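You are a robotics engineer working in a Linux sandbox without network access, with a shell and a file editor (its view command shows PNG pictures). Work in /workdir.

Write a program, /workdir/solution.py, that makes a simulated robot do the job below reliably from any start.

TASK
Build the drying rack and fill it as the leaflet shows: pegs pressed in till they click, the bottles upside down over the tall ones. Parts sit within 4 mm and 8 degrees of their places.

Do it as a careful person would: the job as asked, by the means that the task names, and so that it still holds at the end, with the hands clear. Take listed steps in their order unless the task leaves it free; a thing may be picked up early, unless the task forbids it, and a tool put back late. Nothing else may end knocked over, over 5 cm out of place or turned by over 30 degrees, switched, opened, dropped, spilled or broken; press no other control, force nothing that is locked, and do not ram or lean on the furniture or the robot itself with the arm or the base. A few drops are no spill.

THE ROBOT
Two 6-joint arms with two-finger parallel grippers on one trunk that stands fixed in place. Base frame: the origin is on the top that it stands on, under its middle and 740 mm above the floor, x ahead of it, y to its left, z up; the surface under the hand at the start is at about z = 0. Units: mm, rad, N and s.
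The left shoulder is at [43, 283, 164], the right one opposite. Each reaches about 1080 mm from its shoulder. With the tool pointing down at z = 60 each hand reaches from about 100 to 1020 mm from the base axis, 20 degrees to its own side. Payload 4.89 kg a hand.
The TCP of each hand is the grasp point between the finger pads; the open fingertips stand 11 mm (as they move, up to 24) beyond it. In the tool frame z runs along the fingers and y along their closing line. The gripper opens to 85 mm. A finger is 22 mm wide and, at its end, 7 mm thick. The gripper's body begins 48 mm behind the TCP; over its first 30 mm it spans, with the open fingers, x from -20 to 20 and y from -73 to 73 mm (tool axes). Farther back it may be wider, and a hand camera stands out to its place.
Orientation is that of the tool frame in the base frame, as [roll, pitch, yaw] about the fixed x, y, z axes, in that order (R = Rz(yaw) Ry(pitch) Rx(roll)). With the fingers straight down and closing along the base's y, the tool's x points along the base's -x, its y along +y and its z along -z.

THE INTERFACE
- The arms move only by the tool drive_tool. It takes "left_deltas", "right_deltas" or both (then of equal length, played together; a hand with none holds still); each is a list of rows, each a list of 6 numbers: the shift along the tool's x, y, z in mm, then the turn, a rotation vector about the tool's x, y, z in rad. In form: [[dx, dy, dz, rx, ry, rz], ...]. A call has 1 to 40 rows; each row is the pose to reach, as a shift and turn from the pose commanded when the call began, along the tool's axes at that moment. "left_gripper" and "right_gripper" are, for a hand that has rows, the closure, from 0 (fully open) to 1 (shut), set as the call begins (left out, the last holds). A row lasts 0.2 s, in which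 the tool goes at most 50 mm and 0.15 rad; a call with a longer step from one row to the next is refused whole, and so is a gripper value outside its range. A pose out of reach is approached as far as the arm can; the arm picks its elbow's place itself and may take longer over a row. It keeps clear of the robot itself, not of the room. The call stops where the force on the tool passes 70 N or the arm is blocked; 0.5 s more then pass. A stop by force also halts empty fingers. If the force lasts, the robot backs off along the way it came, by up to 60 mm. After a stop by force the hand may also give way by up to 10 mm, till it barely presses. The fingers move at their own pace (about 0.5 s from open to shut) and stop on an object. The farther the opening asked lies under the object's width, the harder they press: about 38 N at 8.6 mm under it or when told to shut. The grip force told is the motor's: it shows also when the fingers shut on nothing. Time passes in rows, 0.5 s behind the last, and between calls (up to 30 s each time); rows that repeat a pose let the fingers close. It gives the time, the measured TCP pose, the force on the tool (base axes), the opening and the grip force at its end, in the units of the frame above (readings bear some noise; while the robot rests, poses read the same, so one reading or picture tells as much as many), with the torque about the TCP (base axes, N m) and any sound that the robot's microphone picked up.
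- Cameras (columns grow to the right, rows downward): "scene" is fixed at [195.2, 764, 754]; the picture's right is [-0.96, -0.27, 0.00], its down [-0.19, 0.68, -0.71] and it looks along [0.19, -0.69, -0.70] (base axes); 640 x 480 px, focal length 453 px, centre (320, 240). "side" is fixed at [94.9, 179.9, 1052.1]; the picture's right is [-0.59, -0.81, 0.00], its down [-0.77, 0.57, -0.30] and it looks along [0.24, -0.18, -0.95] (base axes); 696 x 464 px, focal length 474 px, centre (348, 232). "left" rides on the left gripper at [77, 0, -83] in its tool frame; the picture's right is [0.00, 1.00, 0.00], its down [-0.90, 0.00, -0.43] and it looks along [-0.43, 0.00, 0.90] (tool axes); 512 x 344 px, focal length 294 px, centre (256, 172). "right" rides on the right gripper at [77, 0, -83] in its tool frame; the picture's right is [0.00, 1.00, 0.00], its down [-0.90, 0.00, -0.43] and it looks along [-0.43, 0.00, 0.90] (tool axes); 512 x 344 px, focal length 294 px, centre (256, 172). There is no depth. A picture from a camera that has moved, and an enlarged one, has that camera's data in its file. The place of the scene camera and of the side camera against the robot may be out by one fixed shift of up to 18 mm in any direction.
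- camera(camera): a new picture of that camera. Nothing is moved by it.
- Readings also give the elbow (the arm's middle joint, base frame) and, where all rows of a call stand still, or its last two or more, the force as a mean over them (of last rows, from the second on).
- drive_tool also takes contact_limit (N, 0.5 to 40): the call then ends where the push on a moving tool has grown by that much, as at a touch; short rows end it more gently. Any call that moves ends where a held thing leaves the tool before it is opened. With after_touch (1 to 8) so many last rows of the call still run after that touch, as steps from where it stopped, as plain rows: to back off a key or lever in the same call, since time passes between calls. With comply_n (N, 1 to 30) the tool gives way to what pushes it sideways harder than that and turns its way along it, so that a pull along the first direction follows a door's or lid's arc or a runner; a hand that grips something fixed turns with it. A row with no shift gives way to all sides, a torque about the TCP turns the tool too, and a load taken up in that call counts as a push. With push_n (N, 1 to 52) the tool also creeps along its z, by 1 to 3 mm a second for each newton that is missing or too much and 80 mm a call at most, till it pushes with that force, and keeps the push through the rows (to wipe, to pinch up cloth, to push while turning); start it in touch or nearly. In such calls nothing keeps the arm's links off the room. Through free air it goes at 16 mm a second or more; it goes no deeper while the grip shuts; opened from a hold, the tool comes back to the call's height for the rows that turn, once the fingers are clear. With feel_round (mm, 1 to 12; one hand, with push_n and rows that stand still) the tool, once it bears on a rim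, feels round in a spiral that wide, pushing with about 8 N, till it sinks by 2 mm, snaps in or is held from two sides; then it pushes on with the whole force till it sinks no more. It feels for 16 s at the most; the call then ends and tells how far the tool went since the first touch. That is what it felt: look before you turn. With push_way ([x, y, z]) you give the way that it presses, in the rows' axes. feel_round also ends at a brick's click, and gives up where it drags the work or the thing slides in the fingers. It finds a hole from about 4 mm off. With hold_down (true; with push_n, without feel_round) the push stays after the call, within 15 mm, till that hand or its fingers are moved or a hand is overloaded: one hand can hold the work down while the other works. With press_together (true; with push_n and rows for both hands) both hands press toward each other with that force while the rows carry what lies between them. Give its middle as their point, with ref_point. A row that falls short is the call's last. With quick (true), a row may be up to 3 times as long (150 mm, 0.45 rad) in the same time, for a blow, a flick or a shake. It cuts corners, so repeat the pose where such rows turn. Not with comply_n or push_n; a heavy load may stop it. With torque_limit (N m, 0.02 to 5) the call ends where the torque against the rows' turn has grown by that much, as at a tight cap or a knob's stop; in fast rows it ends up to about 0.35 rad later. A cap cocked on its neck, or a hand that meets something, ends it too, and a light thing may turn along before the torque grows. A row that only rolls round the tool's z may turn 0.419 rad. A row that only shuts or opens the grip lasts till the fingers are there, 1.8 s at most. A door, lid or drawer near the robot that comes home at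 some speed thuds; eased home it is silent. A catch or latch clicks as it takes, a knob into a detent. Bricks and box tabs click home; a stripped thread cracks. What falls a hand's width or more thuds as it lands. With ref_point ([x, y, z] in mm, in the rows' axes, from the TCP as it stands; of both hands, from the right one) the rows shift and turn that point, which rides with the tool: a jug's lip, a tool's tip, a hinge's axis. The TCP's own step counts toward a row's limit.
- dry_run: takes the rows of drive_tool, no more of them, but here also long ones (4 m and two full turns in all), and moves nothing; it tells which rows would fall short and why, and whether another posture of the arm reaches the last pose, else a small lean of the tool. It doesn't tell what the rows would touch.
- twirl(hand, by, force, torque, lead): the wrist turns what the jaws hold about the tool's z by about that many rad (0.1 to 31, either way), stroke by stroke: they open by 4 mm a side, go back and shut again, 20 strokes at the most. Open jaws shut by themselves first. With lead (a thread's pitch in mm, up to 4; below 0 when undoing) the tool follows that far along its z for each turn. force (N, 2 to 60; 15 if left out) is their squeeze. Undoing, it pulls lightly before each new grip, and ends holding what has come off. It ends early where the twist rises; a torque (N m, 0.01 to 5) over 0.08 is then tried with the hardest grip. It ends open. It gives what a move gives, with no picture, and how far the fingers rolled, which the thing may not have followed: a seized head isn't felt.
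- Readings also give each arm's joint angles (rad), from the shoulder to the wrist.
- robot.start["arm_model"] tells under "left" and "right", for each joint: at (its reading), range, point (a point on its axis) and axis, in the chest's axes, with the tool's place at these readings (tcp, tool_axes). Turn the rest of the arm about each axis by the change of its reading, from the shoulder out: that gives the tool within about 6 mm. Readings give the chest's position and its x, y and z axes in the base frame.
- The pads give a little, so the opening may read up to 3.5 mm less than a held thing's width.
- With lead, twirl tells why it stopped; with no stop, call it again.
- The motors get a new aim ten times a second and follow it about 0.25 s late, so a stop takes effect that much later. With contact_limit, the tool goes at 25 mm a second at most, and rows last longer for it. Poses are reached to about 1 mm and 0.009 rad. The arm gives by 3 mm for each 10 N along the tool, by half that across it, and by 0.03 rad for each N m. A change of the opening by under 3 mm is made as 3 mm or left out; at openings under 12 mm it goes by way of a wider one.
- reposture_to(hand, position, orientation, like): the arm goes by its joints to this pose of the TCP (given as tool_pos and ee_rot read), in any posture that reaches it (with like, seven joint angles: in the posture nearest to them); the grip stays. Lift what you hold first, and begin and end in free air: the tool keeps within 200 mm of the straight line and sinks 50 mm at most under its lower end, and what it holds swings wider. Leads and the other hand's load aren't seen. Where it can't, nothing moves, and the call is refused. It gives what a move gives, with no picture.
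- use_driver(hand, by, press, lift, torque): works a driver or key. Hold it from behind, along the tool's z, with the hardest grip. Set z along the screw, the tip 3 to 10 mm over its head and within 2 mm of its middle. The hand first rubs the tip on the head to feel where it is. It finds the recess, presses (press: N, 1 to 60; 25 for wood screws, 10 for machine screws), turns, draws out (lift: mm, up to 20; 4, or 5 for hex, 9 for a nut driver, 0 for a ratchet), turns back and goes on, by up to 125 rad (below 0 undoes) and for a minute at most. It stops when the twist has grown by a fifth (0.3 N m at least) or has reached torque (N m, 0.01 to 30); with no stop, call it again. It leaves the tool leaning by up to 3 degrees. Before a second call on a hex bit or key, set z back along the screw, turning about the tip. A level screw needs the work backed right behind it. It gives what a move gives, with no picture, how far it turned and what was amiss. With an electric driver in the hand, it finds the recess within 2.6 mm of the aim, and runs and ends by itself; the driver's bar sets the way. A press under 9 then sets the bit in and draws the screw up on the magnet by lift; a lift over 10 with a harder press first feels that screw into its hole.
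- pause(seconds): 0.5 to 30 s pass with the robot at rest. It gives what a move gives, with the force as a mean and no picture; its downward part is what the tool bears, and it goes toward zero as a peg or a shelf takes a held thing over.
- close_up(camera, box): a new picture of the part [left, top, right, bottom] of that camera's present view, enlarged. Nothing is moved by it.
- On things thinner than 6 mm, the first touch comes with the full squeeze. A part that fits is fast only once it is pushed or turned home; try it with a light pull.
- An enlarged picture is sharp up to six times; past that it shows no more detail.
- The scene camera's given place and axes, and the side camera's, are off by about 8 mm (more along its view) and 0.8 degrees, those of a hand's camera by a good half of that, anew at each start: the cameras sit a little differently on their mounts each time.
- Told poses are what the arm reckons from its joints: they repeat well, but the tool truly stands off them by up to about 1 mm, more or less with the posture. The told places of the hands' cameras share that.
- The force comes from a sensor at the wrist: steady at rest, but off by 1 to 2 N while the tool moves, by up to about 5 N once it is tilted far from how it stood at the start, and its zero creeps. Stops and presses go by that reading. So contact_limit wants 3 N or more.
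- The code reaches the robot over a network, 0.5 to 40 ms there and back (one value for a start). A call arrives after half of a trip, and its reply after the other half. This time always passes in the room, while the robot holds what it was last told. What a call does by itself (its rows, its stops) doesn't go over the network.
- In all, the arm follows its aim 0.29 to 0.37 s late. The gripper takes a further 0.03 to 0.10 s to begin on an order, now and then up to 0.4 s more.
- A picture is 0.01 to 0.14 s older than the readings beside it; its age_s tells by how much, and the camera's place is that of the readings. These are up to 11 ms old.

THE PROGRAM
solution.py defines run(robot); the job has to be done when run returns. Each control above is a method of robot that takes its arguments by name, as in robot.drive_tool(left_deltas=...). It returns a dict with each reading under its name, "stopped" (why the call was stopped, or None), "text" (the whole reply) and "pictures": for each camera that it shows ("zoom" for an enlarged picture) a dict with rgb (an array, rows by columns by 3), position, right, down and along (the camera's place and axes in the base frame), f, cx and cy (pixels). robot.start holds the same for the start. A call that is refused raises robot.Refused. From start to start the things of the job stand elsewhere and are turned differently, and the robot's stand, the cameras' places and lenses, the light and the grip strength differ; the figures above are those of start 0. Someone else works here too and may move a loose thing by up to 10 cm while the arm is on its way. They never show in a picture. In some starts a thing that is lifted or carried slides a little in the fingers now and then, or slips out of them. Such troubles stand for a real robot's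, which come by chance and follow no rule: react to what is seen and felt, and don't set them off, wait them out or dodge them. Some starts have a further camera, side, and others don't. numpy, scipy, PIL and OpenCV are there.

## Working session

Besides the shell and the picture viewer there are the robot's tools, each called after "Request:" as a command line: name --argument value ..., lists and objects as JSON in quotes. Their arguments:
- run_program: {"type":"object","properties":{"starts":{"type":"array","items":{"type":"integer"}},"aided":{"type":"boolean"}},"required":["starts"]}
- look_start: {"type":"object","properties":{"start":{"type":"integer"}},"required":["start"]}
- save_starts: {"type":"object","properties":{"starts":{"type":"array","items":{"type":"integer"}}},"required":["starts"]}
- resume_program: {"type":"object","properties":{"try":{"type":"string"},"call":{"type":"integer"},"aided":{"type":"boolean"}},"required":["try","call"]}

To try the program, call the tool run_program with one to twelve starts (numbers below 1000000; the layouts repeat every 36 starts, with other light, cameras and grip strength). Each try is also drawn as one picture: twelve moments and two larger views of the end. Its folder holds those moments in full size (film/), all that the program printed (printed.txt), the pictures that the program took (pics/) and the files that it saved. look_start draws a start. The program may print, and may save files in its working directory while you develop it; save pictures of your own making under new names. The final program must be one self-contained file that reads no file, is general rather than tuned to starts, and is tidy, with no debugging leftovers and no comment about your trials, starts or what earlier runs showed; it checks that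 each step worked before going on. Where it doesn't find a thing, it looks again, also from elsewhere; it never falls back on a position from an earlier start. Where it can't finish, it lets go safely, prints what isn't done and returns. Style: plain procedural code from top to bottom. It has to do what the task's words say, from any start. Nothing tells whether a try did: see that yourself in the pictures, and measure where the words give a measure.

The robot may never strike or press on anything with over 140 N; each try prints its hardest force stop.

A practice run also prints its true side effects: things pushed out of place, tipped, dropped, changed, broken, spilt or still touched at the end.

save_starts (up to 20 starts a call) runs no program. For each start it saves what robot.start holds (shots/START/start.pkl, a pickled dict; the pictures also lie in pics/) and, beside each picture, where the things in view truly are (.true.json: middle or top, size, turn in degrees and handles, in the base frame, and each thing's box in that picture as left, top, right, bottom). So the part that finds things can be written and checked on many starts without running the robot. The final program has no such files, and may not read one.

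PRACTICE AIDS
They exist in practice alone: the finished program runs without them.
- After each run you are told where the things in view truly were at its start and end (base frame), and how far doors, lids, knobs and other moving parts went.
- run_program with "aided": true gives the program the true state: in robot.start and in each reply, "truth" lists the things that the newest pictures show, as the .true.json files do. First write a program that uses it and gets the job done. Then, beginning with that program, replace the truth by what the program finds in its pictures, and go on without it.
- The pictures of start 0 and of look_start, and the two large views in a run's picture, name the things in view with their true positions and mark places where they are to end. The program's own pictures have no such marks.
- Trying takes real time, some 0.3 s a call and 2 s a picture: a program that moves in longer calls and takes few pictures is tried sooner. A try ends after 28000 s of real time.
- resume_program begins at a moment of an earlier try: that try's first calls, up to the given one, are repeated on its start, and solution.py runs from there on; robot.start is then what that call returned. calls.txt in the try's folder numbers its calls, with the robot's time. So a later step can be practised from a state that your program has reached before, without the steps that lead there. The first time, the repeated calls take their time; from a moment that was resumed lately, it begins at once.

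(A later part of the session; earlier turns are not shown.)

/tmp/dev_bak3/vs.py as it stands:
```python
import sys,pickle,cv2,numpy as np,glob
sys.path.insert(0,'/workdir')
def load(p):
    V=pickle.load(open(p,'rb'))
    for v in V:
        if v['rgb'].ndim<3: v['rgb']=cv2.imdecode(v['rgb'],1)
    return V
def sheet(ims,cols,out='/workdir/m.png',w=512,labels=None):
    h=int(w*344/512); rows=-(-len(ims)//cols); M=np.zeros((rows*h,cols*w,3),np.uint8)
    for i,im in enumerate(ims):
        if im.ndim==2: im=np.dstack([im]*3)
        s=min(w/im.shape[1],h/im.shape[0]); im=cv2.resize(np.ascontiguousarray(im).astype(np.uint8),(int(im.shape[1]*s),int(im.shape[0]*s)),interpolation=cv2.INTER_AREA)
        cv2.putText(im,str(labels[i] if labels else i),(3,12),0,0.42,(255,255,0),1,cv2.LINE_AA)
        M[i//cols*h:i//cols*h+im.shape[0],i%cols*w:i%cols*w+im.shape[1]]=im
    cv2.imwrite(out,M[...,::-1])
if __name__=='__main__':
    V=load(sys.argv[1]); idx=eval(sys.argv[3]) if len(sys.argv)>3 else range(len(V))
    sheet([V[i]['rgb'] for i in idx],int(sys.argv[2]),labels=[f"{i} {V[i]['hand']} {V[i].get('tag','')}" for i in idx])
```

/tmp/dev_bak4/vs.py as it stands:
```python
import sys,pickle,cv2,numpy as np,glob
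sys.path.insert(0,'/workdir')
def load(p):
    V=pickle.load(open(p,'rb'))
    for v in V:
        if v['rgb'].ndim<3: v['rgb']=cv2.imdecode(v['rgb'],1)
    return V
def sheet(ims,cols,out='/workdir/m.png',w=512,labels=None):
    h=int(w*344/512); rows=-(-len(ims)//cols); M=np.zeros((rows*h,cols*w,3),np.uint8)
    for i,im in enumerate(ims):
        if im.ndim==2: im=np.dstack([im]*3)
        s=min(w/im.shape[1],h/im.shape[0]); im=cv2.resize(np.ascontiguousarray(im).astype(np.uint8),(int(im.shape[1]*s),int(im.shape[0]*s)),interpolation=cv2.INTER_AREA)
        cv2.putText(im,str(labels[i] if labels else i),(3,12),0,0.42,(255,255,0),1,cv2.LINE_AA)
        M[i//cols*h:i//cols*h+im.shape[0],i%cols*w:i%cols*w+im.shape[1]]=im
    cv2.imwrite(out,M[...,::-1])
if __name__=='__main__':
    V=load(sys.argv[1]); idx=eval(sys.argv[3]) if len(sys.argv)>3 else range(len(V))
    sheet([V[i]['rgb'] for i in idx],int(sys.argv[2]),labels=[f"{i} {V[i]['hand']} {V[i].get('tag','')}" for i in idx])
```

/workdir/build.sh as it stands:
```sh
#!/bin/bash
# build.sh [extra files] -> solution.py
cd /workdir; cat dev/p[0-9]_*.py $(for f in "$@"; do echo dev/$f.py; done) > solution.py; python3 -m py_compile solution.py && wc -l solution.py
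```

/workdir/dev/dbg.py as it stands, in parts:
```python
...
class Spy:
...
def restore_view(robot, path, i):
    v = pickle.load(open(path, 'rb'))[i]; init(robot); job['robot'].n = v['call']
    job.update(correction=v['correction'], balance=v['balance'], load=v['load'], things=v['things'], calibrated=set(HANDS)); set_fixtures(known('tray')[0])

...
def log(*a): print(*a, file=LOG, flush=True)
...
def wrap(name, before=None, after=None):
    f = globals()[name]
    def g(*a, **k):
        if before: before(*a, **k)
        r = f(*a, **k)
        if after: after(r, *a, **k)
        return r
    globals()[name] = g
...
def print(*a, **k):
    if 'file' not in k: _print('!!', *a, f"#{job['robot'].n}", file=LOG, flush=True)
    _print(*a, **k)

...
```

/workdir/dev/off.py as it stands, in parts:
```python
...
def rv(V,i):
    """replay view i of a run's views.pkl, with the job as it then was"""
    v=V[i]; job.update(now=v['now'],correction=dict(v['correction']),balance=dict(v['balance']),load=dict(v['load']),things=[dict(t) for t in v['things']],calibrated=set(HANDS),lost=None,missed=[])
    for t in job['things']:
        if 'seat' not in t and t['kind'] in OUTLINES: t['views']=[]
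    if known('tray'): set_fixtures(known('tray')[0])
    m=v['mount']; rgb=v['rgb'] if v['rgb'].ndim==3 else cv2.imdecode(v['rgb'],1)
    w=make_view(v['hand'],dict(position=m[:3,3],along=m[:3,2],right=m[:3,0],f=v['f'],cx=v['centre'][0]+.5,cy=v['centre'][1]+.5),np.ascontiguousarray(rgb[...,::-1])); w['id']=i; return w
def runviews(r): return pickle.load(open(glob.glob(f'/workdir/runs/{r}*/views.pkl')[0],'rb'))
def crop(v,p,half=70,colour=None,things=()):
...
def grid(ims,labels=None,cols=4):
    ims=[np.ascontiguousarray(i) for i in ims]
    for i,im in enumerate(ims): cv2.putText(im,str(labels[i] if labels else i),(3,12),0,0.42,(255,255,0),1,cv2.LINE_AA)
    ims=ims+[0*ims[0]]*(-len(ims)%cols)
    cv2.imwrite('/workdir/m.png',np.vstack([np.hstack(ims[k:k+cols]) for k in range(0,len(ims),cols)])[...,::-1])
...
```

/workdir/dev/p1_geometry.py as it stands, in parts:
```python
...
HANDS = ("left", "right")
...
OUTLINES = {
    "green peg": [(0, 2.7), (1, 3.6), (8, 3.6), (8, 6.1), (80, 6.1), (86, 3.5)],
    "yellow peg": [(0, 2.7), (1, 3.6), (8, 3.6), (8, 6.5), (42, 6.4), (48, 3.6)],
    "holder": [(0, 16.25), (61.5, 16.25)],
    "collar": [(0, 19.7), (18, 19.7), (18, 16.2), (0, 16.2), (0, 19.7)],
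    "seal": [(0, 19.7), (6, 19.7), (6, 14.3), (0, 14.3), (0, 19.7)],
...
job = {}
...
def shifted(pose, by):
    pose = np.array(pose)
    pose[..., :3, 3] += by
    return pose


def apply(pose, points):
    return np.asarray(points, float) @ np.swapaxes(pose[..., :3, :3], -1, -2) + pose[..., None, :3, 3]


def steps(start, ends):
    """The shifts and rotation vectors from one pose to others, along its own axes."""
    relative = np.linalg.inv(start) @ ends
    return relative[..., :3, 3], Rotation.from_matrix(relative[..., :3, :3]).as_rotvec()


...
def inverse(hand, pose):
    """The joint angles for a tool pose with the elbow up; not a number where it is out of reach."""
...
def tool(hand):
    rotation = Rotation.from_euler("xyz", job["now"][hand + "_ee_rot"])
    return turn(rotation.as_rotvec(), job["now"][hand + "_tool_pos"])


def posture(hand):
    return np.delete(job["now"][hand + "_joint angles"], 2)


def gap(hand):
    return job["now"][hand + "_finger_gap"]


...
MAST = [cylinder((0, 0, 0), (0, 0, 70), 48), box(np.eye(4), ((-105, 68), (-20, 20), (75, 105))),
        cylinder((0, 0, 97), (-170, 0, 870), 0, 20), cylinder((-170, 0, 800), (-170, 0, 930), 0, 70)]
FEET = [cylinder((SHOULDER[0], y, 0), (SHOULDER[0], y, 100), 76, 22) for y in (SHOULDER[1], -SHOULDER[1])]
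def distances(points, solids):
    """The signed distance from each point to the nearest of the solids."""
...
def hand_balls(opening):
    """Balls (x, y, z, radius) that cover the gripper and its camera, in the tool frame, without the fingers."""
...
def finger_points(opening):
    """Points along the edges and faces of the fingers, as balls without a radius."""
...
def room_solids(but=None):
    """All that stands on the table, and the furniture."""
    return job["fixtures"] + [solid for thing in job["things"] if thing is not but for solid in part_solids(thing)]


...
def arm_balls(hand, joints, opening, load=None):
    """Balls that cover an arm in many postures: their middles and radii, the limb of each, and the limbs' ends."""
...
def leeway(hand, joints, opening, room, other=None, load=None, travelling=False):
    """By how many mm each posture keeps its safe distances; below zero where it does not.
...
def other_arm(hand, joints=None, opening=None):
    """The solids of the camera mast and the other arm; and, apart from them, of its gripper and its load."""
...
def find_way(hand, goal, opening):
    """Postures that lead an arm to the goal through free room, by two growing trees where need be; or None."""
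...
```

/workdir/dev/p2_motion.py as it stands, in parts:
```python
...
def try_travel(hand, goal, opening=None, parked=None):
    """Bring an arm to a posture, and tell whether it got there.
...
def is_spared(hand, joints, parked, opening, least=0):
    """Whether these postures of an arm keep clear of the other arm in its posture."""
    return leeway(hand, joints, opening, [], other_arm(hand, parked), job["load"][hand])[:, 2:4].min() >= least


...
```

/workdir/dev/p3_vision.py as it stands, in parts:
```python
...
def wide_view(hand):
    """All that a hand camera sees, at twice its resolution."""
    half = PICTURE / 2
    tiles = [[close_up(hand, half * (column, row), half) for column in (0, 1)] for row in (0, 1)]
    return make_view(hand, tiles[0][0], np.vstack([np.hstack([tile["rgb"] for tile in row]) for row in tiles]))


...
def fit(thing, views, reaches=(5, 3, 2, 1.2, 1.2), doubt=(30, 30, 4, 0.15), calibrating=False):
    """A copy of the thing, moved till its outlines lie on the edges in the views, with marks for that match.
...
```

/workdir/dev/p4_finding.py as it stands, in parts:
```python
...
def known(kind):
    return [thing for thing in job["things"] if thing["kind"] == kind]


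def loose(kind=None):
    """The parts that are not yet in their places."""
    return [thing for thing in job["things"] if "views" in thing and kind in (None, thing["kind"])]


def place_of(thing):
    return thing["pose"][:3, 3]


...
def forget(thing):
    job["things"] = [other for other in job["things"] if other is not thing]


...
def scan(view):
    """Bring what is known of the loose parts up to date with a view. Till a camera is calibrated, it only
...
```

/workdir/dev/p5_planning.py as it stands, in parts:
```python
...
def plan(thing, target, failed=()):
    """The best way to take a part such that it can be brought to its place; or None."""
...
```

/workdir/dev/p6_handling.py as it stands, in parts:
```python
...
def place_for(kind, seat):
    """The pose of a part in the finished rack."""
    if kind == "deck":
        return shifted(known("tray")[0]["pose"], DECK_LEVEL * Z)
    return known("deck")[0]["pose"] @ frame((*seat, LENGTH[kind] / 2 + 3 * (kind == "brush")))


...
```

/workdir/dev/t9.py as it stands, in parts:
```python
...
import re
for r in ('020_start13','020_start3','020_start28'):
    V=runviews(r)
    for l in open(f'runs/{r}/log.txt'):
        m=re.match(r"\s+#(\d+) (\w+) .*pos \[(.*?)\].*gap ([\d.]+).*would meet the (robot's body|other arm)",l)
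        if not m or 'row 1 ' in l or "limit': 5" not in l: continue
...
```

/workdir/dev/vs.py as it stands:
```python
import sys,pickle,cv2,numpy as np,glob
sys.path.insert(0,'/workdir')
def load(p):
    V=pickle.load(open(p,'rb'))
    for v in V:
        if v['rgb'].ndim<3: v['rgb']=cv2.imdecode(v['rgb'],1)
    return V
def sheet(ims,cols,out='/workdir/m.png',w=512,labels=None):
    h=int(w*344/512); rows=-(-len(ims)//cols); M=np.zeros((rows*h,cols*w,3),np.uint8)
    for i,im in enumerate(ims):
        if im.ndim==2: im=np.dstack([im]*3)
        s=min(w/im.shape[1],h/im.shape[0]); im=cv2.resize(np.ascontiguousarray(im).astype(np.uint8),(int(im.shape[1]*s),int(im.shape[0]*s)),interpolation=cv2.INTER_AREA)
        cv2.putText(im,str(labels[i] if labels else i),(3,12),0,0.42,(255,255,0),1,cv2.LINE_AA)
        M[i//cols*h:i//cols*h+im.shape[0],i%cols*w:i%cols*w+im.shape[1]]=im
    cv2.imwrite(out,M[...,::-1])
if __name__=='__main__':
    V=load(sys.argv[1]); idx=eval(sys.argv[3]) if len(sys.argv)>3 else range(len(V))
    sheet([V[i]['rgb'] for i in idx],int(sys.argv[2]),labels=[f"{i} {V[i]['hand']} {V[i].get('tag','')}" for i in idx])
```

```bash
cd /workdir && cat dev/off.py; cat dev/ed.py; cat dev/t11.py | head -40
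```

```text
# offline harness
import sys,time; sys.path.insert(0,'/workdir/dev'); sys.path.insert(0,'/workdir')
from vs import *
import os
for p in sorted(glob.glob('/workdir/dev/p[0-9]_*.py')): exec(compile(open(p).read(),p,'exec'))
np.set_printoptions(suppress=True,precision=2,linewidth=170)
def reset():
    job.clear(); job.update(things=[],fixtures=[],load={h:None for h in HANDS},random=np.random.default_rng(0),correction={h:np.eye(4) for h in HANDS},balance={h:np.ones(3) for h in HANDS},focal={h:293.9 for h in HANDS})
reset()
def from_shot(p):
    now={}
    for h in HANDS:
        now[h+'_tool_pos']=p['tool'][h][:3,3]; now[h+'_ee_rot']=Rotation.from_matrix(p['tool'][h][:3,:3]).as_euler('xyz'); now[h+'_joint angles']=np.insert(p['q'][h],2,0); now[h+'_finger_gap']=p['gap'][h]
    job['now']=now; return make_view(p['cam'],p,p['rgb'])
def from_view(v):
    job['now']=v['now']; m=v['mount']
    w=make_view(v['hand'],dict(position=m[:3,3],along=m[:3,2],right=m[:3,0],f=v['f'],cx=v['centre'][0],cy=v['centre'][1]),v['rgb']); return w
def draw(view,things,reach=1.2,crop=None,up=1):
    im=view['rgb'].copy(); e=cv2.morphologyEx(view['robot'].astype(np.uint8),cv2.MORPH_GRADIENT,np.ones((3,3)))>0; im[e]=(255,0,255)
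    im=cv2.resize(im,None,fx=up,fy=up,interpolation=cv2.INTER_CUBIC); allp=[]
    for t in things:
        P,N,o,c,f,sh=find_edges(t,view,[],reach)
        if not len(P): continue
        for p,q,cc in zip(project(view,P)[0],project(view,P+N*o[:,None])[0],c):
            cv2.circle(im,tuple(np.int32(((p+.5)*up-.5)*8)),8,(255,0,0),-1,cv2.LINE_AA,3)
        allp.append(project(view,P)[0]*up)
    if crop and allp:
        a=np.concatenate(allp); lo=np.maximum(a.min(0)-crop,0).astype(int); hi=(a.max(0)+crop).astype(int); im=im[lo[1]:hi[1],lo[0]:hi[0]]
    return im
def rv(V,i):
    """replay view i of a run's views.pkl, with the job as it then was"""
    v=V[i]; job.update(now=v['now'],correction=dict(v['correction']),balance=dict(v['balance']),load=dict(v['load']),things=[dict(t) for t in v['things']],calibrated=set(HANDS),lost=None,missed=[])
    for t in job['things']:
        if 'seat' not in t and t['kind'] in OUTLINES: t['views']=[]
    if known('tray'): set_fixtures(known('tray')[0])
    m=v['mount']; rgb=v['rgb'] if v['rgb'].ndim==3 else cv2.imdecode(v['rgb'],1)
    w=make_view(v['hand'],dict(position=m[:3,3],along=m[:3,2],right=m[:3,0],f=v['f'],cx=v['centre'][0]+.5,cy=v['centre'][1]+.5),np.ascontiguousarray(rgb[...,::-1])); w['id']=i; return w
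def runviews(r): return pickle.load(open(glob.glob(f'/workdir/runs/{r}*/views.pkl')[0],'rb'))
def crop(v,p,half=70,colour=None,things=()):
    q,s=project(v,[p]); q=q[0]; h=half/s[0]*0.75
    M=np.float32([[160/(2*h),0,-(q[0]-h)*160/(2*h)],[0,160/(2*h),-(q[1]-h)*160/(2*h)]])
    a=cv2.warpAffine(v['rgb'],M,(160,160),flags=cv2.INTER_CUBIC)
    b=np.dstack([cv2.warpAffine(np.uint8(colour_map(v,colour)*255*(1-.6*v['robot'])),M,(160,160))]*3) if colour else a.copy()
    for t in things:
        P=find_edges(t,v,[],1.2)[0]
        for x in (project(v,P)[0]@M[:,:2].T+M[:,2] if len(P) else ()): cv2.circle(b,tuple(np.int32(x*8)),6,(255,0,0),-1,cv2.LINE_AA,3)
    return np.hstack([a,b])
def grid(ims,labels=None,cols=4):
    ims=[np.ascontiguousarray(i) for i in ims]
    for i,im in enumerate(ims): cv2.putText(im,str(labels[i] if labels else i),(3,12),0,0.42,(255,255,0),1,cv2.LINE_AA)
    ims=ims+[0*ims[0]]*(-len(ims)%cols)
    cv2.imwrite('/workdir/m.png',np.vstack([np.hstack(ims[k:k+cols]) for k in range(0,len(ims),cols)])[...,::-1])
def sees(v,p,b=20):
    q=project(v,[p])[0][0]; H,W=v['rgb'].shape[:2]
    return b<q[0]<W-b and b<q[1]<H-b and not v['robot'][int(q[1]),int(q[0])] and apply(np.linalg.inv(camera(v)),[p])[0,2]>0
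def sub(path, old, new, count=1):
    s=open(path).read()
    assert s.count(old)>=1, (path, old[:60])
    open(path,'w').write(s.replace(old,new,count))
def between(path, start, end, new):
    s=open(path).read(); i=s.index(start); j=s.index(end,i+1) if end else len(s)
    open(path,'w').write(s[:i]+new+s[j:])
P1,P2,P3,P4,P5,P6=[f'/workdir/dev/{n}.py' for n in ('p1_geometry','p2_motion','p3_vision','p4_finding','p5_planning','p6_handling')]
__name__='x'; exec(open('/workdir/dev/t8.py').read())
for s,p,ax in [(13,[155.97,363.14,6.5],[.97,-.26,0]),(13,[161,371.5,6.5],[.85,-.53,0]),(3,[167,348,6.5],[.97,.23,0]),(6,[132.06,331.12,6.5],[.08,-1,0]),(8,[220.25,405.8,6.5],[.38,.92,0]),(31,[159.95,357.93,6.5],[-.82,-.57,0]),(31,[163.38,398.86,6.5],[.74,.67,0])]:
    world(s,0); deck=known('deck')[0]['pose']
    for t in known('yellow peg'): forget(t)
    t={'kind':'yellow peg','pose':frame(p,ax),'views':[]}; job['things'].append(t); room=room_solids(but=t)
    w=plan(t,tgt('yellow peg',deck,0)); print(s,p,ax,w and (w['use'],w['hand'],angle(w['pose'][:3,2],-Z).round(),w['grip'][:3,3]), [(x['kind'],place_of(x)) for x in loose() if x is not t and np.linalg.norm(place_of(x)-p)<80])
    if w: continue
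    for ends in (False,True):
        best=[]
        for w in ways_to_take(t,4.5,ends):
            if w['use']!='lay aside': continue
            J=inverse(w['hand'],lead_in(w['pose'],25))
            if in_range(J).all():
                f=leeway(w['hand'],J,w['opening'],room).min(0); best.append((min(f[:2]).round(1),w['hand'],f[:2],angle(w['pose'][:3,2],-Z).round(),w['grip'][:3,3],aside(w['hand'],J,w['opening']) is not None))
        best.sort(key=lambda b:-b[0]); print('  ',ends,len(best),best[:2])
```

```bash
cd /workdir && cat > /tmp/a.py <<'E'
exec(open('/workdir/dev/off.py').read())
V=runviews('021_start4')
v=rv(V,111)
for h in HANDS: print(h,tool(h)[:3,3],tool(h)[:3,2],tool(h)[:3,0],posture(h),gap(h))
pts,r,limb,limbs=arm_balls('right',posture('right'),47.2)
pts=pts[0]
for name,sol in [('mast%d'%i,[m]) for i,m in enumerate(MAST)]+[('feet',FEET[1:]),('feet',FEET[:1])]+[('L%d'%i,[s]) for i,s in enumerate(other_arm('right')[0][4:])]:
    d=distances(pts,sol)-r; i=d.argmin(); print(name,d[i].round(1),limb[i],pts[i],r[i])
print(leeway('right',posture('right'),47.2,room_solids(),other_arm('right')))
E
python3 /tmp/a.py; grep -n "joint\|elbow" runs/021_start4/calls.txt | head -3; sed -n 640,648p runs/021_start4/calls.txt | cut -c1-300
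```

```text
left [429.2 411.8 350.1] [ 0.  0. -1.] [-0.94 -0.34 -0.  ] [-0.35 -0.35  1.85  1.5   1.57  0.  ] 47.2
right [184.4 448.9  92.6] [-0.33  0.14 -0.93] [ 0.91 -0.22 -0.36] [ 1.18  1.02  0.72  1.74  1.2  -1.72] 47.2
mast0 202.2 2 [   2.69 -199.21  274.31] 52.0
mast1 188.0 2 [  20.2  -157.31  301.89] 52.0
mast2 45.9 3 [ 61.65 -27.   384.62] 59.0
mast3 69.0 1 [  60. -420.  164.] 61.0
feet 1.1 9 [158.97 424.59  74.72] 0.0
feet -19.0 1 [  60. -420.  164.] 61.0
L0 39.1 9 [158.97 424.59  74.72] 0.0
L1 37.7 8 [184.66 388.82 148.61] 9.0
L2 47.7 8 [188.73 383.07 162.62] 9.0
L3 184.2 3 [ 61.65 -27.   384.62] 59.0
L4 157.2 7 [269.86 413.07 335.12] 41.0
L5 69.0 1 [  60. -420.  164.] 61.0
L6 69.0 1 [  60. -420.  164.] 61.0
L7 112.9 7 [269.86 413.07 335.12] 41.0
[[ 45.1    0.27  15.73  58.8  100.  ]]
640 909.1 s close_up
641 909.1 s close_up
642 909.1 s close_up
643 909.1 s close_up
644 909.4 s close_up
645 912.8 s drive_tool
646 912.8 s close_up
647 913.8 s drive_tool
648 919.3 s drive_tool
```

```bash
cd /workdir && grep -h "robot's body" runs/02*/log.txt | cut -c1-260 | awk 'NR%3==1' | head -30; cat > /tmp/a.py <<'E'
exec(open('/workdir/dev/off.py').read())
import re
for run in ('020_start3','020_start13','021_start4','021_start3','021_start13'):
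    V=runviews(run); L=open(f'/workdir/runs/{run}/log.txt').read().split('\n')
    for l in L:
        if "robot's body" in l:
            n=int(l.split()[0][1:])
            for v in V:
                if v['call']==n+1:
                    job['now']=v['now']; h=l.split()[1]; o=round(gap(h),1)
                    P=apply(tool(h),finger_points(o)[:,:3]); rr=np.hypot(P[:,0]-60,P[:,1]-420); i=rr.argmin()
                    B=hand_balls(o); Q=apply(tool(h),B[:,:3]); rb=np.hypot(Q[:,0]-60,Q[:,1]-420)-B[:,3]; j=rb.argmin()
                    print(run,n,h,o,'finger',rr[i].round(1),P[i,2].round(),finger_points(o)[i,:3],'ball',rb[j].round(1),Q[j,2].round(),B[j], l[l.find('short by'):][:20])
E
python3 /tmp/a.py
```

```text
   #360 left {'contact_limit': 5.0} pos [170.2 366.   51.9] F [ 0.3 -0.8  1.1] gap 21.6 grip 0.1 | left hand out of reach, approached as far as the arm can: row 8 (row 8: the arm would meet the robot's body; short by 5.0 mm and 0.0 rad)
   #385 right {} pos [166.3 368.8  82.1] F [-0.3  0.1 -1.6] gap 21.2 grip 0.1 | right hand out of reach, approached as far as the arm can: row 1 (row 1: the arm would meet the robot's body; short by 6.0 mm and 0.017 rad)
   #388 right {} pos [166.3 368.8  82.1] F [-0.1 -0.1 -1.8] gap 21.2 grip 0.1 | right hand out of reach, approached as far as the arm can: row 1 (row 1: the arm would meet the robot's body; short by 6.0 mm and 0.017 rad)
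   #440 right {'contact_limit': 5.0} pos [169.8 366.1  49.7] F [-0.5  0.8 -3.6] gap 20.8 grip 0.1 | right hand out of reach, approached as far as the arm can: row 8 (row 8: the arm would meet the robot's body; short by 4.0 mm and 0.0 rad)
   #532 right {'contact_limit': 5.0} pos [168.7 366.7  53.1] F [-0.3  0.6 -2.7] gap 21.2 grip 0.0 | right hand out of reach, approached as far as the arm can: row 8 (row 8: the arm would meet the robot's body; short by 6.0 mm and 0.0 rad)
   #680 left {'contact_limit': 5.0} pos [170.3 365.8  51.6] F [ 0.3 -0.9  1.3] gap 21.6 grip 0.1 | left hand out of reach, approached as far as the arm can: row 8 (row 8: the arm would meet the robot's body; short by 5.0 mm and 0.0 rad)
   #675 left {'contact_limit': 15} pos [276.4 187.7 240.8] F [ 0.5 -1.9  1.4] gap 85.2 grip 0.0 | left hand out of reach, approached as far as the arm can: row 14 (row 14: the arm would meet the robot's body; short by 6.0 mm and 0.0 rad)
   #821 right {'contact_limit': 5.0} pos [164.6 347.   56.8] F [0.6 0.9 0.6] gap 21.1 grip 0.1 | right hand out of reach, approached as far as the arm can: row 7 (row 7: the arm would meet the robot's body; short by 5.0 mm and 0.0 rad)
   #647 right {} pos [184.4 448.9  92.8] F [ 0.1 -0.8 -0.1] gap 47.2 grip 0.0 | right hand out of reach, approached as far as the arm can: row 1 (row 1: the arm would meet the robot's body; short by 17.0 mm and 0.0 rad) / head pan, tilt: [0.293, 1.183]
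   #675 right {'contact_limit': 5.0} pos [185.6 449.   91.6] F [ 0.7 -1.2 -0.3] gap 47.2 grip 0.2 | right hand out of reach, approached as far as the arm can: row 14 (row 14: the arm would meet the robot's body; short by 4.0 mm and 0.0 rad) / head pan, tilt: [
   #692 right {} pos [185.7 449.7  92.8] F [ 0.3 -0.4 -0.2] gap 47.2 grip 0.0 | right hand out of reach, approached as far as the arm can: row 1 (row 1: the arm would meet the robot's body; short by 17.0 mm and 0.0 rad) / head pan, tilt: [0.293, 1.183]
   #720 right {'contact_limit': 5.0} pos [184.7 448.8  92.1] F [ 0.2 -0.9  0.4] gap 47.2 grip 0.0 | right hand out of reach, approached as far as the arm can: row 15 (row 15: the arm would meet the robot's body; short by 7.0 mm and 0.0 rad) / head pan, tilt: [
   #737 right {} pos [185.  449.7  92.4] F [-0.1 -0.6 -0.1] gap 47.2 grip 0.0 | right hand out of reach, approached as far as the arm can: row 1 (row 1: the arm would meet the robot's body; short by 14.0 mm and 0.0 rad) / head pan, tilt: [0.293, 1.183]
   #765 right {'contact_limit': 5.0} pos [185.3 448.4  92.4] F [-0.3 -1.1  0.1] gap 47.2 grip 0.0 | right hand out of reach, approached as far as the arm can: row 14 (row 14: the arm would meet the robot's body; short by 5.0 mm and 0.0 rad) / head pan, tilt: [
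   #782 right {} pos [184.  449.7  92.8] F [-0.9 -0.6 -0.1] gap 47.2 grip 0.1 | right hand out of reach, approached as far as the arm can: row 1 (row 1: the arm would meet the robot's body; short by 15.0 mm and 0.0 rad) / head pan, tilt: [0.293, 1.183]
   #810 right {'contact_limit': 5.0} pos [185.4 448.7  92.8] F [ 0.4 -0.5 -0.5] gap 47.2 grip 0.0 | right hand out of reach, approached as far as the arm can: row 14 (row 14: the arm would meet the robot's body; short by 5.0 mm and 0.0 rad) / head pan, tilt: [
   #827 right {} pos [184.3 449.1  93.1] F [ 0.3 -0.6 -0.2] gap 47.2 grip 0.0 | right hand out of reach, approached as far as the arm can: row 1 (row 1: the arm would meet the robot's body; short by 15.0 mm and 0.0 rad) / head pan, tilt: [0.293, 1.183]
020_start13 383 right 21.2 finger 96.7 65.0 [-11.    10.6   23.99] ball 101.1 183.0 [-42.   0. -92.  20.] short by 4.0 mm and 
021_start4 645 right 47.2 finger 99.5 75.0 [-11.    31.1   21.34] ball 99.4 193.0 [-42.   0. -92.  20.] short by 5.0 mm and 
021_start4 660 right 47.2 finger 100.6 75.0 [-11.    31.1   21.34] ball 100.7 193.0 [-42.   0. -92.  20.] short by 5.0 mm and 
021_start4 675 right 47.2 finger 100.8 74.0 [-11.    31.1   21.34] ball 100.9 192.0 [-42.   0. -92.  20.] short by 4.0 mm and 
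021_start4 690 right 47.2 finger 100.9 75.0 [-11.    31.1   21.34] ball 100.7 193.0 [-42.   0. -92.  20.] short by 6.0 mm and 
021_start4 705 right 47.2 finger 99.3 75.0 [-11.    31.1   21.34] ball 99.6 193.0 [-42.   0. -92.  20.] short by 3.0 mm and 
021_start4 720 right 47.2 finger 99.7 75.0 [-11.    31.1   21.34] ball 99.9 193.0 [-42.   0. -92.  20.] short by 7.0 mm and 
021_start4 735 right 47.2 finger 100.0 75.0 [-11.    31.1   21.34] ball 100.6 193.0 [-42.   0. -92.  20.] short by 7.0 mm and 
021_start4 750 right 47.2 finger 99.6 75.0 [-11.    31.1   21.34] ball 99.8 194.0 [-42.   0. -92.  20.] short by 4.0 mm and 
021_start4 765 right 47.2 finger 100.3 75.0 [-11.    31.1   21.34] ball 100.9 193.0 [-42.   0. -92.  20.] short by 5.0 mm and 
021_start4 780 right 47.2 finger 99.2 75.0 [-11.    31.1   21.34] ball 99.3 193.0 [-42.   0. -92.  20.] short by 3.0 mm and 
021_start4 795 right 47.2 finger 100.1 75.0 [-11.    31.1   21.34] ball 100.1 193.0 [-42.   0. -92.  20.] short by 5.0 mm and 
021_start4 810 right 47.2 finger 100.6 75.0 [-11.    31.1   21.34] ball 100.6 194.0 [-42.   0. -92.  20.] short by 5.0 mm and 
021_start4 825 right 47.2 finger 99.4 75.0 [-11.    31.1   21.34] ball 99.1 194.0 [-42.   0. -92.  20.] short by 3.0 mm and 
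```

```bash
cd /workdir && cat > /tmp/a.py <<'E'
exec(open('/workdir/dev/off.py').read())
V=runviews('021_start13')
v=rv(V,72); scan(v)
for h in HANDS: print(h,tool(h)[:3,3],tool(h)[:3,2],tool(h)[:3,0],posture(h),inverse(h,tool(h)),gap(h))
t=loose('yellow peg')[0]
w=plan(t,place_for('yellow peg',(-42,-81)))
print(w['hand'],w['joints'][-1],w['parked'],w['pose'][:3,3])
h='right'; goal=w['joints'][-1]
print(leeway(h,np.array([posture(h),goal]),85.2,room_solids(),other_arm(h),None,True))
print(is_spared(h,goal,w['parked'],21,-3))
for i in range(3):
    t0=time.time(); r=find_way(h,goal,85.2); print(r,time.time()-t0)
E
python3 /tmp/a.py; sed -n 452,482p runs/021_start13/calls.txt | tr '\n' ';'
```

```text
left [468.  273.4 384.1] [-0.29 -0.86 -0.41] [-0.36 -0.3   0.88] [-0.41  0.04  1.59  0.65  0.83  0.18] [-0.41  0.04  1.59  0.65  0.83  0.19] 22.8
right [277.1 390.2 139. ] [-0.18  0.27 -0.95] [ 0.97 -0.11 -0.21] [ 1.06  0.79  1.07  2.02  1.28 -1.92] [ 1.06  0.79  1.07  2.02  1.28 -1.92] 85.2
right [1.19 1.13 0.33 1.44 1.57 0.23] [-0.35 -0.35  1.85  1.5   1.57  0.  ] [260.   435.79  32.37]
[[ 81.69 110.59  28.1   38.92 -20.51]
 [ 98.51  66.79 -29.69  10.65   1.39]]
True
[array([ 1.06,  0.79,  1.07,  2.02,  1.28, -1.92]), array([ 0.98,  0.66,  0.49,  1.84,  1.37, -0.4 ]), array([1.19, 1.13, 0.33, 1.44, 1.57, 0.23])] 0.0451960563659668
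[array([ 1.06,  0.79,  1.07,  2.02,  1.28, -1.92]), array([ 1.11,  0.84,  0.77,  1.84,  1.59, -0.57]), array([1.19, 1.13, 0.33, 1.44, 1.57, 0.23])] 0.08733415603637695
[array([ 1.06,  0.79,  1.07,  2.02,  1.28, -1.92]), array([ 1.09,  0.82,  0.79,  1.65,  1.49, -0.92]), array([1.19, 1.13, 0.33, 1.44, 1.57, 0.23])] 0.03394794464111328
452 590.4 s drive_tool;453 592.0 s drive_tool;454 592.0 s close_up;455 592.0 s close_up;456 592.0 s close_up;457 592.1 s close_up;458 598.5 s drive_tool;459 600.3 s drive_tool;460 603.3 s drive_tool;461 612.5 s drive_tool;462 614.9 s drive_tool;463 614.9 s close_up;464 614.9 s close_up;465 614.9 s close_up;466 614.9 s close_up;467 620.6 s drive_tool;468 620.6 s close_up;469 620.6 s close_up;470 620.6 s close_up;471 620.6 s close_up;472 624.2 s drive_tool;473 624.2 s close_up;474 624.2 s close_up;475 624.3 s close_up;476 624.3 s close_up;477 630.3 s drive_tool;478 632.1 s drive_tool;479 634.3 s drive_tool;480 643.4 s drive_tool;481 646.1 s drive_tool;482 646.1 s close_up;
```

```bash
cd /workdir && cat > dev/e10.py <<'E'
wrap('follow', after=lambda r, h, goal, *a: log('   follow', h, goal, r, posture(h)))
wrap('play', after=lambda r, h, poses, *a: log('   play', h, len(poses), r, steps(tool(h), poses[-1]), job['now']['text'][-300:] if not r else ''))
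def run(robot):
    restore_view(robot, '/workdir/runs/021_start13/views.pkl', 72)
    for t in job['things']:
        if 'seat' not in t and t['kind'] in OUTLINES: t['views'] = []
    scan(wide_view('right'))
    way = plan(loose('yellow peg')[0], place_for('yellow peg', (-42, -81)))
    for i in range(3):
        log(try_travel(way['hand'], way['joints'][-1], way['opening'], way['parked']))
E
./build.sh dbg e10
```

```text
1984 solution.py
```

Request:
resume_program --try "021_start13" --call 457

```text
start 13: the program ran to its end; ended at 606 s after 9 calls; force stops 0; side effects: none; picture: runs/022_start13/film.png
truly, at the start (base frame, mm): white peg deck middle [410.0, 350.0, 24.0], turned -90.0 degrees; small blue bottle middle [460.0, 22.0, 62.0], turned 88.0 degrees; small blue bottle middle [438.0, -162.0, 62.0], turned 163.0 degrees; small blue bottle middle [575.0, -262.0, 21.0], turned -88.0 degrees; black collar middle [291.0, 343.0, 15.0], turned 75.0 degrees; orange seal middle [315.0, -100.0, 17.0], turned -90.0 degrees; black collar middle [208.0, 222.0, 15.0], turned -96.0 degrees; orange seal middle [315.0, -175.0, 17.0], turned -90.0 degrees; teal brush holder middle [105.0, -284.0, 31.0], turned 141.0 degrees; pink neck brush middle [382.0, -255.0, 70.0], turned -90.0 degrees; tall green peg middle [230.0, -90.0, 51.0], turned -90.0 degrees; tall green peg middle [230.0, -145.0, 51.0], turned -90.0 degrees; tall green peg middle [230.0, -200.0, 51.0], turned -90.0 degrees; short yellow peg middle [253.0, 428.0, 12.0], turned -40.0 degrees; short yellow peg middle [161.0, 371.0, 6.0], turned 57.0 degrees; short yellow peg middle [281.0, 408.0, 12.0], turned 96.0 degrees
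truly, at the end (base frame, mm): white peg deck middle [317.0, 78.0, 36.0], turned -90.0 degrees; small blue bottle middle [459.0, 21.0, 62.0], turned 88.0 degrees; small blue bottle middle [437.0, -163.0, 62.0], turned 163.0 degrees; small blue bottle middle [575.0, -262.0, 21.0], turned -88.0 degrees; black collar middle [290.0, 342.0, 15.0], turned 75.0 degrees; orange seal middle [314.0, -101.0, 17.0], turned -90.0 degrees; black collar middle [207.0, 221.0, 15.0], turned -96.0 degrees; orange seal middle [314.0, -176.0, 17.0], turned -90.0 degrees; teal brush holder middle [105.0, -284.0, 31.0], turned 141.0 degrees; pink neck brush middle [381.0, -256.0, 70.0], turned -90.0 degrees; tall green peg middle [356.0, 162.0, 67.0], turned -75.0 degrees; tall green peg middle [356.0, 104.0, 67.0], turned -75.0 degrees; tall green peg middle [355.0, 45.0, 68.0], turned -77.0 degrees; short yellow peg middle [252.0, 426.0, 12.0], turned -40.0 degrees; short yellow peg middle [275.0, 105.0, 48.0], turned 170.0 degrees; short yellow peg middle [273.0, 52.0, 49.0], turned 87.0 degrees
```

```bash
cd /workdir && cut -c1-420 runs/022_start13/log.txt
```

```text
  scan v0 right {'yellow peg': 1, 'holder': 1, 'collar': 2, 'seal': 2, 'bottle': 3, 'brush': 1}
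  plan yellow peg [252.7 425.7  13.4] z[-0.57 -0.82  0.01] m0.93: left hand over lean 26 pitch 115 grip [ 5.44  0.   24.73] open 21.0
   play right 28 True (array([ 0.74, -0.41,  0.14]), array([-0.  ,  0.  ,  0.01])) 
   follow right [-0.35 -0.35  1.85  1.5   1.57  0.  ] True [-0.35 -0.35  1.85  1.5   1.57 -0.  ]
   play left 8 True (array([-0.34, -0.43, -0.44]), array([0.  , 0.  , 0.01])) 
   follow left [-0.89 -0.4   2.37  1.53  1.54  0.07] True [-0.89 -0.4   2.38  1.53  1.54  0.07]
True
   play left 1 True (array([-0.16,  0.55,  0.76]), array([-0.  , -0.01, -0.  ])) 
   follow left [-0.89 -0.4   2.37  1.53  1.54  0.07] True [-0.89 -0.39  2.37  1.52  1.54  0.06]
True
   play left 1 True (array([-0.21, -0.32, -0.27]), array([ 0.,  0., -0.])) 
   follow left [-0.89 -0.4   2.37  1.53  1.54  0.07] True [-0.88 -0.4   2.38  1.53  1.54  0.07]
True
```

```bash
cd /workdir && cat > dev/e10.py <<'E'
wrap('follow', after=lambda r, h, goal, *a: log('   follow', h, goal, r, posture(h)))
wrap('play', after=lambda r, h, poses, *a: log('   play', h, len(poses), r, steps(tool(h), poses[-1]), job['now']['text'][-600:] if not r else ''))
def run(robot):
    restore_view(robot, '/workdir/runs/021_start13/views.pkl', 73)
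    for t in job['things']:
        if 'seat' not in t and t['kind'] in OUTLINES: t['views'] = []
    way = plan(loose('yellow peg')[0], place_for('yellow peg', (-42, -81)))
    log(way['joints'])
    for i in range(3):
        log(try_travel(way['hand'], way['joints'][-1], way['opening'], way['parked']))
E
./build.sh dbg e10
```

```text
1984 solution.py
```

Request:
resume_program --try "021_start13" --call 457

```text
start 13: the program ran to its end; ended at 613 s after 6 calls; force stops 0; side effects: none; picture: runs/023_start13/film.png
truly, at the start (base frame, mm): white peg deck middle [410.0, 350.0, 24.0], turned -90.0 degrees; small blue bottle middle [460.0, 22.0, 62.0], turned 88.0 degrees; small blue bottle middle [438.0, -162.0, 62.0], turned 163.0 degrees; small blue bottle middle [575.0, -262.0, 21.0], turned -88.0 degrees; black collar middle [291.0, 343.0, 15.0], turned 75.0 degrees; orange seal middle [315.0, -100.0, 17.0], turned -90.0 degrees; black collar middle [208.0, 222.0, 15.0], turned -96.0 degrees; orange seal middle [315.0, -175.0, 17.0], turned -90.0 degrees; teal brush holder middle [105.0, -284.0, 31.0], turned 141.0 degrees; pink neck brush middle [382.0, -255.0, 70.0], turned -90.0 degrees; tall green peg middle [230.0, -90.0, 51.0], turned -90.0 degrees; tall green peg middle [230.0, -145.0, 51.0], turned -90.0 degrees; tall green peg middle [230.0, -200.0, 51.0], turned -90.0 degrees; short yellow peg middle [253.0, 428.0, 12.0], turned -40.0 degrees; short yellow peg middle [161.0, 371.0, 6.0], turned 57.0 degrees; short yellow peg middle [281.0, 408.0, 12.0], turned 96.0 degrees
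truly, at the end (base frame, mm): white peg deck middle [317.0, 78.0, 36.0], turned -90.0 degrees; small blue bottle middle [459.0, 21.0, 62.0], turned 88.0 degrees; small blue bottle middle [437.0, -163.0, 62.0], turned 163.0 degrees; small blue bottle middle [575.0, -262.0, 21.0], turned -88.0 degrees; black collar middle [290.0, 342.0, 15.0], turned 75.0 degrees; black collar middle [207.0, 221.0, 15.0], turned -96.0 degrees; teal brush holder middle [105.0, -284.0, 31.0], turned 141.0 degrees; pink neck brush middle [381.0, -256.0, 70.0], turned -90.0 degrees; tall green peg middle [356.0, 162.0, 67.0], turned -75.0 degrees; tall green peg middle [356.0, 104.0, 67.0], turned -75.0 degrees; tall green peg middle [355.0, 45.0, 68.0], turned -77.0 degrees; short yellow peg middle [252.0, 426.0, 12.0], turned -40.0 degrees; short yellow peg middle [275.0, 105.0, 48.0], turned 170.0 degrees; short yellow peg middle [273.0, 52.0, 49.0], turned 87.0 degrees; short yellow peg middle [274.0, 158.0, 48.0], turned 109.0 degrees; television power key middle [684.0, 470.0, 321.0], slid to -0.0 (shut 0.0, open 2.0)
truly, parts that move: television power key slides from 0 (shut) to 2 (open) mm: -0 at the start, -0 to -0 on the way, -0 at the end
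```

```bash
cd /workdir && cut -c1-420 runs/023_start13/log.txt
```

```text
  plan yellow peg [252.26 426.24  12.21] z[-0.59 -0.81 -0.01] m0.92: right hand over lean 1 pitch 90 grip [12.    0.   19.19] open 21.0
[[1.19 1.12 0.65 1.78 1.57 0.25]
 [1.19 1.11 0.64 1.76 1.57 0.25]
 [1.19 1.1  0.62 1.73 1.57 0.25]
 [1.19 1.08 0.58 1.67 1.57 0.25]
 [1.19 1.07 0.52 1.6  1.57 0.25]
 [1.19 1.07 0.44 1.53 1.57 0.25]]
   play right 28 True (array([ 0.03, -0.59,  0.34]), array([ 0.,  0., -0.])) 
   follow right [-0.35 -0.35  1.85  1.5   1.57  0.  ] True [-0.35 -0.35  1.85  1.5   1.57  0.  ]
   play left 10 True (array([0.11, 0.08, 0.24]), array([0., 0., 0.])) 
   follow left [-0.35 -0.35  1.85  1.5   1.57  0.  ] True [-0.35 -0.35  1.85  1.5   1.57  0.  ]
   follow right [1.19 1.07 0.44 1.53 1.57 0.25] False [-0.35 -0.35  1.85  1.5   1.57  0.  ]
   play right 21 True (array([ 1.3 ,  1.65, -0.64]), array([-0.  , -0.  , -0.01])) 
   follow right [1.19 1.07 0.44 1.53 1.57 0.25] True [1.19 1.08 0.43 1.52 1.57 0.25]
True
   play right 1 True (array([0.3 , 0.29, 0.38]), array([-0., -0.,  0.])) 
   follow right [1.19 1.07 0.44 1.53 1.57 0.25] True [1.19 1.08 0.44 1.52 1.57 0.25]
True
   play right 1 True (array([ 0.29,  0.29, -0.62]), array([-0., -0.,  0.])) 
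   follow right [1.19 1.07 0.44 1.53 1.57 0.25] True [1.19 1.08 0.44 1.52 1.57 0.25]
True
```

```bash
cd /workdir && cat > /tmp/a.py <<'E'
exec(open('/workdir/dev/off.py').read())
V=runviews('021_start13'); ims=[]; lab=[]
for i in (132,149,151):
    v=rv(V,i)
    t=[t for t in V[152]['things'] if t['kind']=='brush'][0]
    forget(known('brush')[0])
    for z in (81.3,70):
        u=dict(t,pose=shifted(t['pose'],(z-81.3)*Z)); f=fit(u,[v]); g=fit(u,[v],(1.2,),(1,1,0.01,0.01))
        c=crop(v,place_of(t),110,'pink',[u]); ims.append(cv2.resize(c,None,fx=2,fy=2)); lab.append(f"{i} {z} m{g['match']:.2f} fit {place_of(f)[2]:.1f} {f['match']:.2f}")
grid(ims,lab,2)
for i,x in enumerate(V):
    for t in x['things']:
        if t['kind']=='brush' and i%8==0: print(i,place_of(t),round(t.get('match',0),2),end='; ')
E
python3 /tmp/a.py
```

```text
32 [ 380.41 -254.33   70.53] 0.73; 40 [ 382.16 -254.89   74.72] 0.67; 48 [ 381.   -254.06   76.23] 0.65; 56 [ 381.   -254.06   76.23] 0.65; 64 [ 381.   -254.06   76.23] 0.65; 72 [ 381.   -254.06   76.23] 0.65; 80 [ 381.   -254.06   76.23] 0.65; 88 [ 381.   -254.06   76.23] 0.65; 96 [ 381.   -254.06   76.23] 0.65; 104 [ 381.   -254.06   76.23] 0.65; 112 [ 381.57 -256.89   78.59] 0.59; 120 [ 382.01 -257.43   78.46] 0.62; 128 [ 381.53 -256.82   79.51] 0.6; 136 [ 380.77 -257.35   79.97] 0.61; 144 [ 380.77 -257.35   79.97] 0.61; 152 [ 380.17 -255.83   81.28] 0.66; 160 [368.78 -65.26  70.42] 0.58; 
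```

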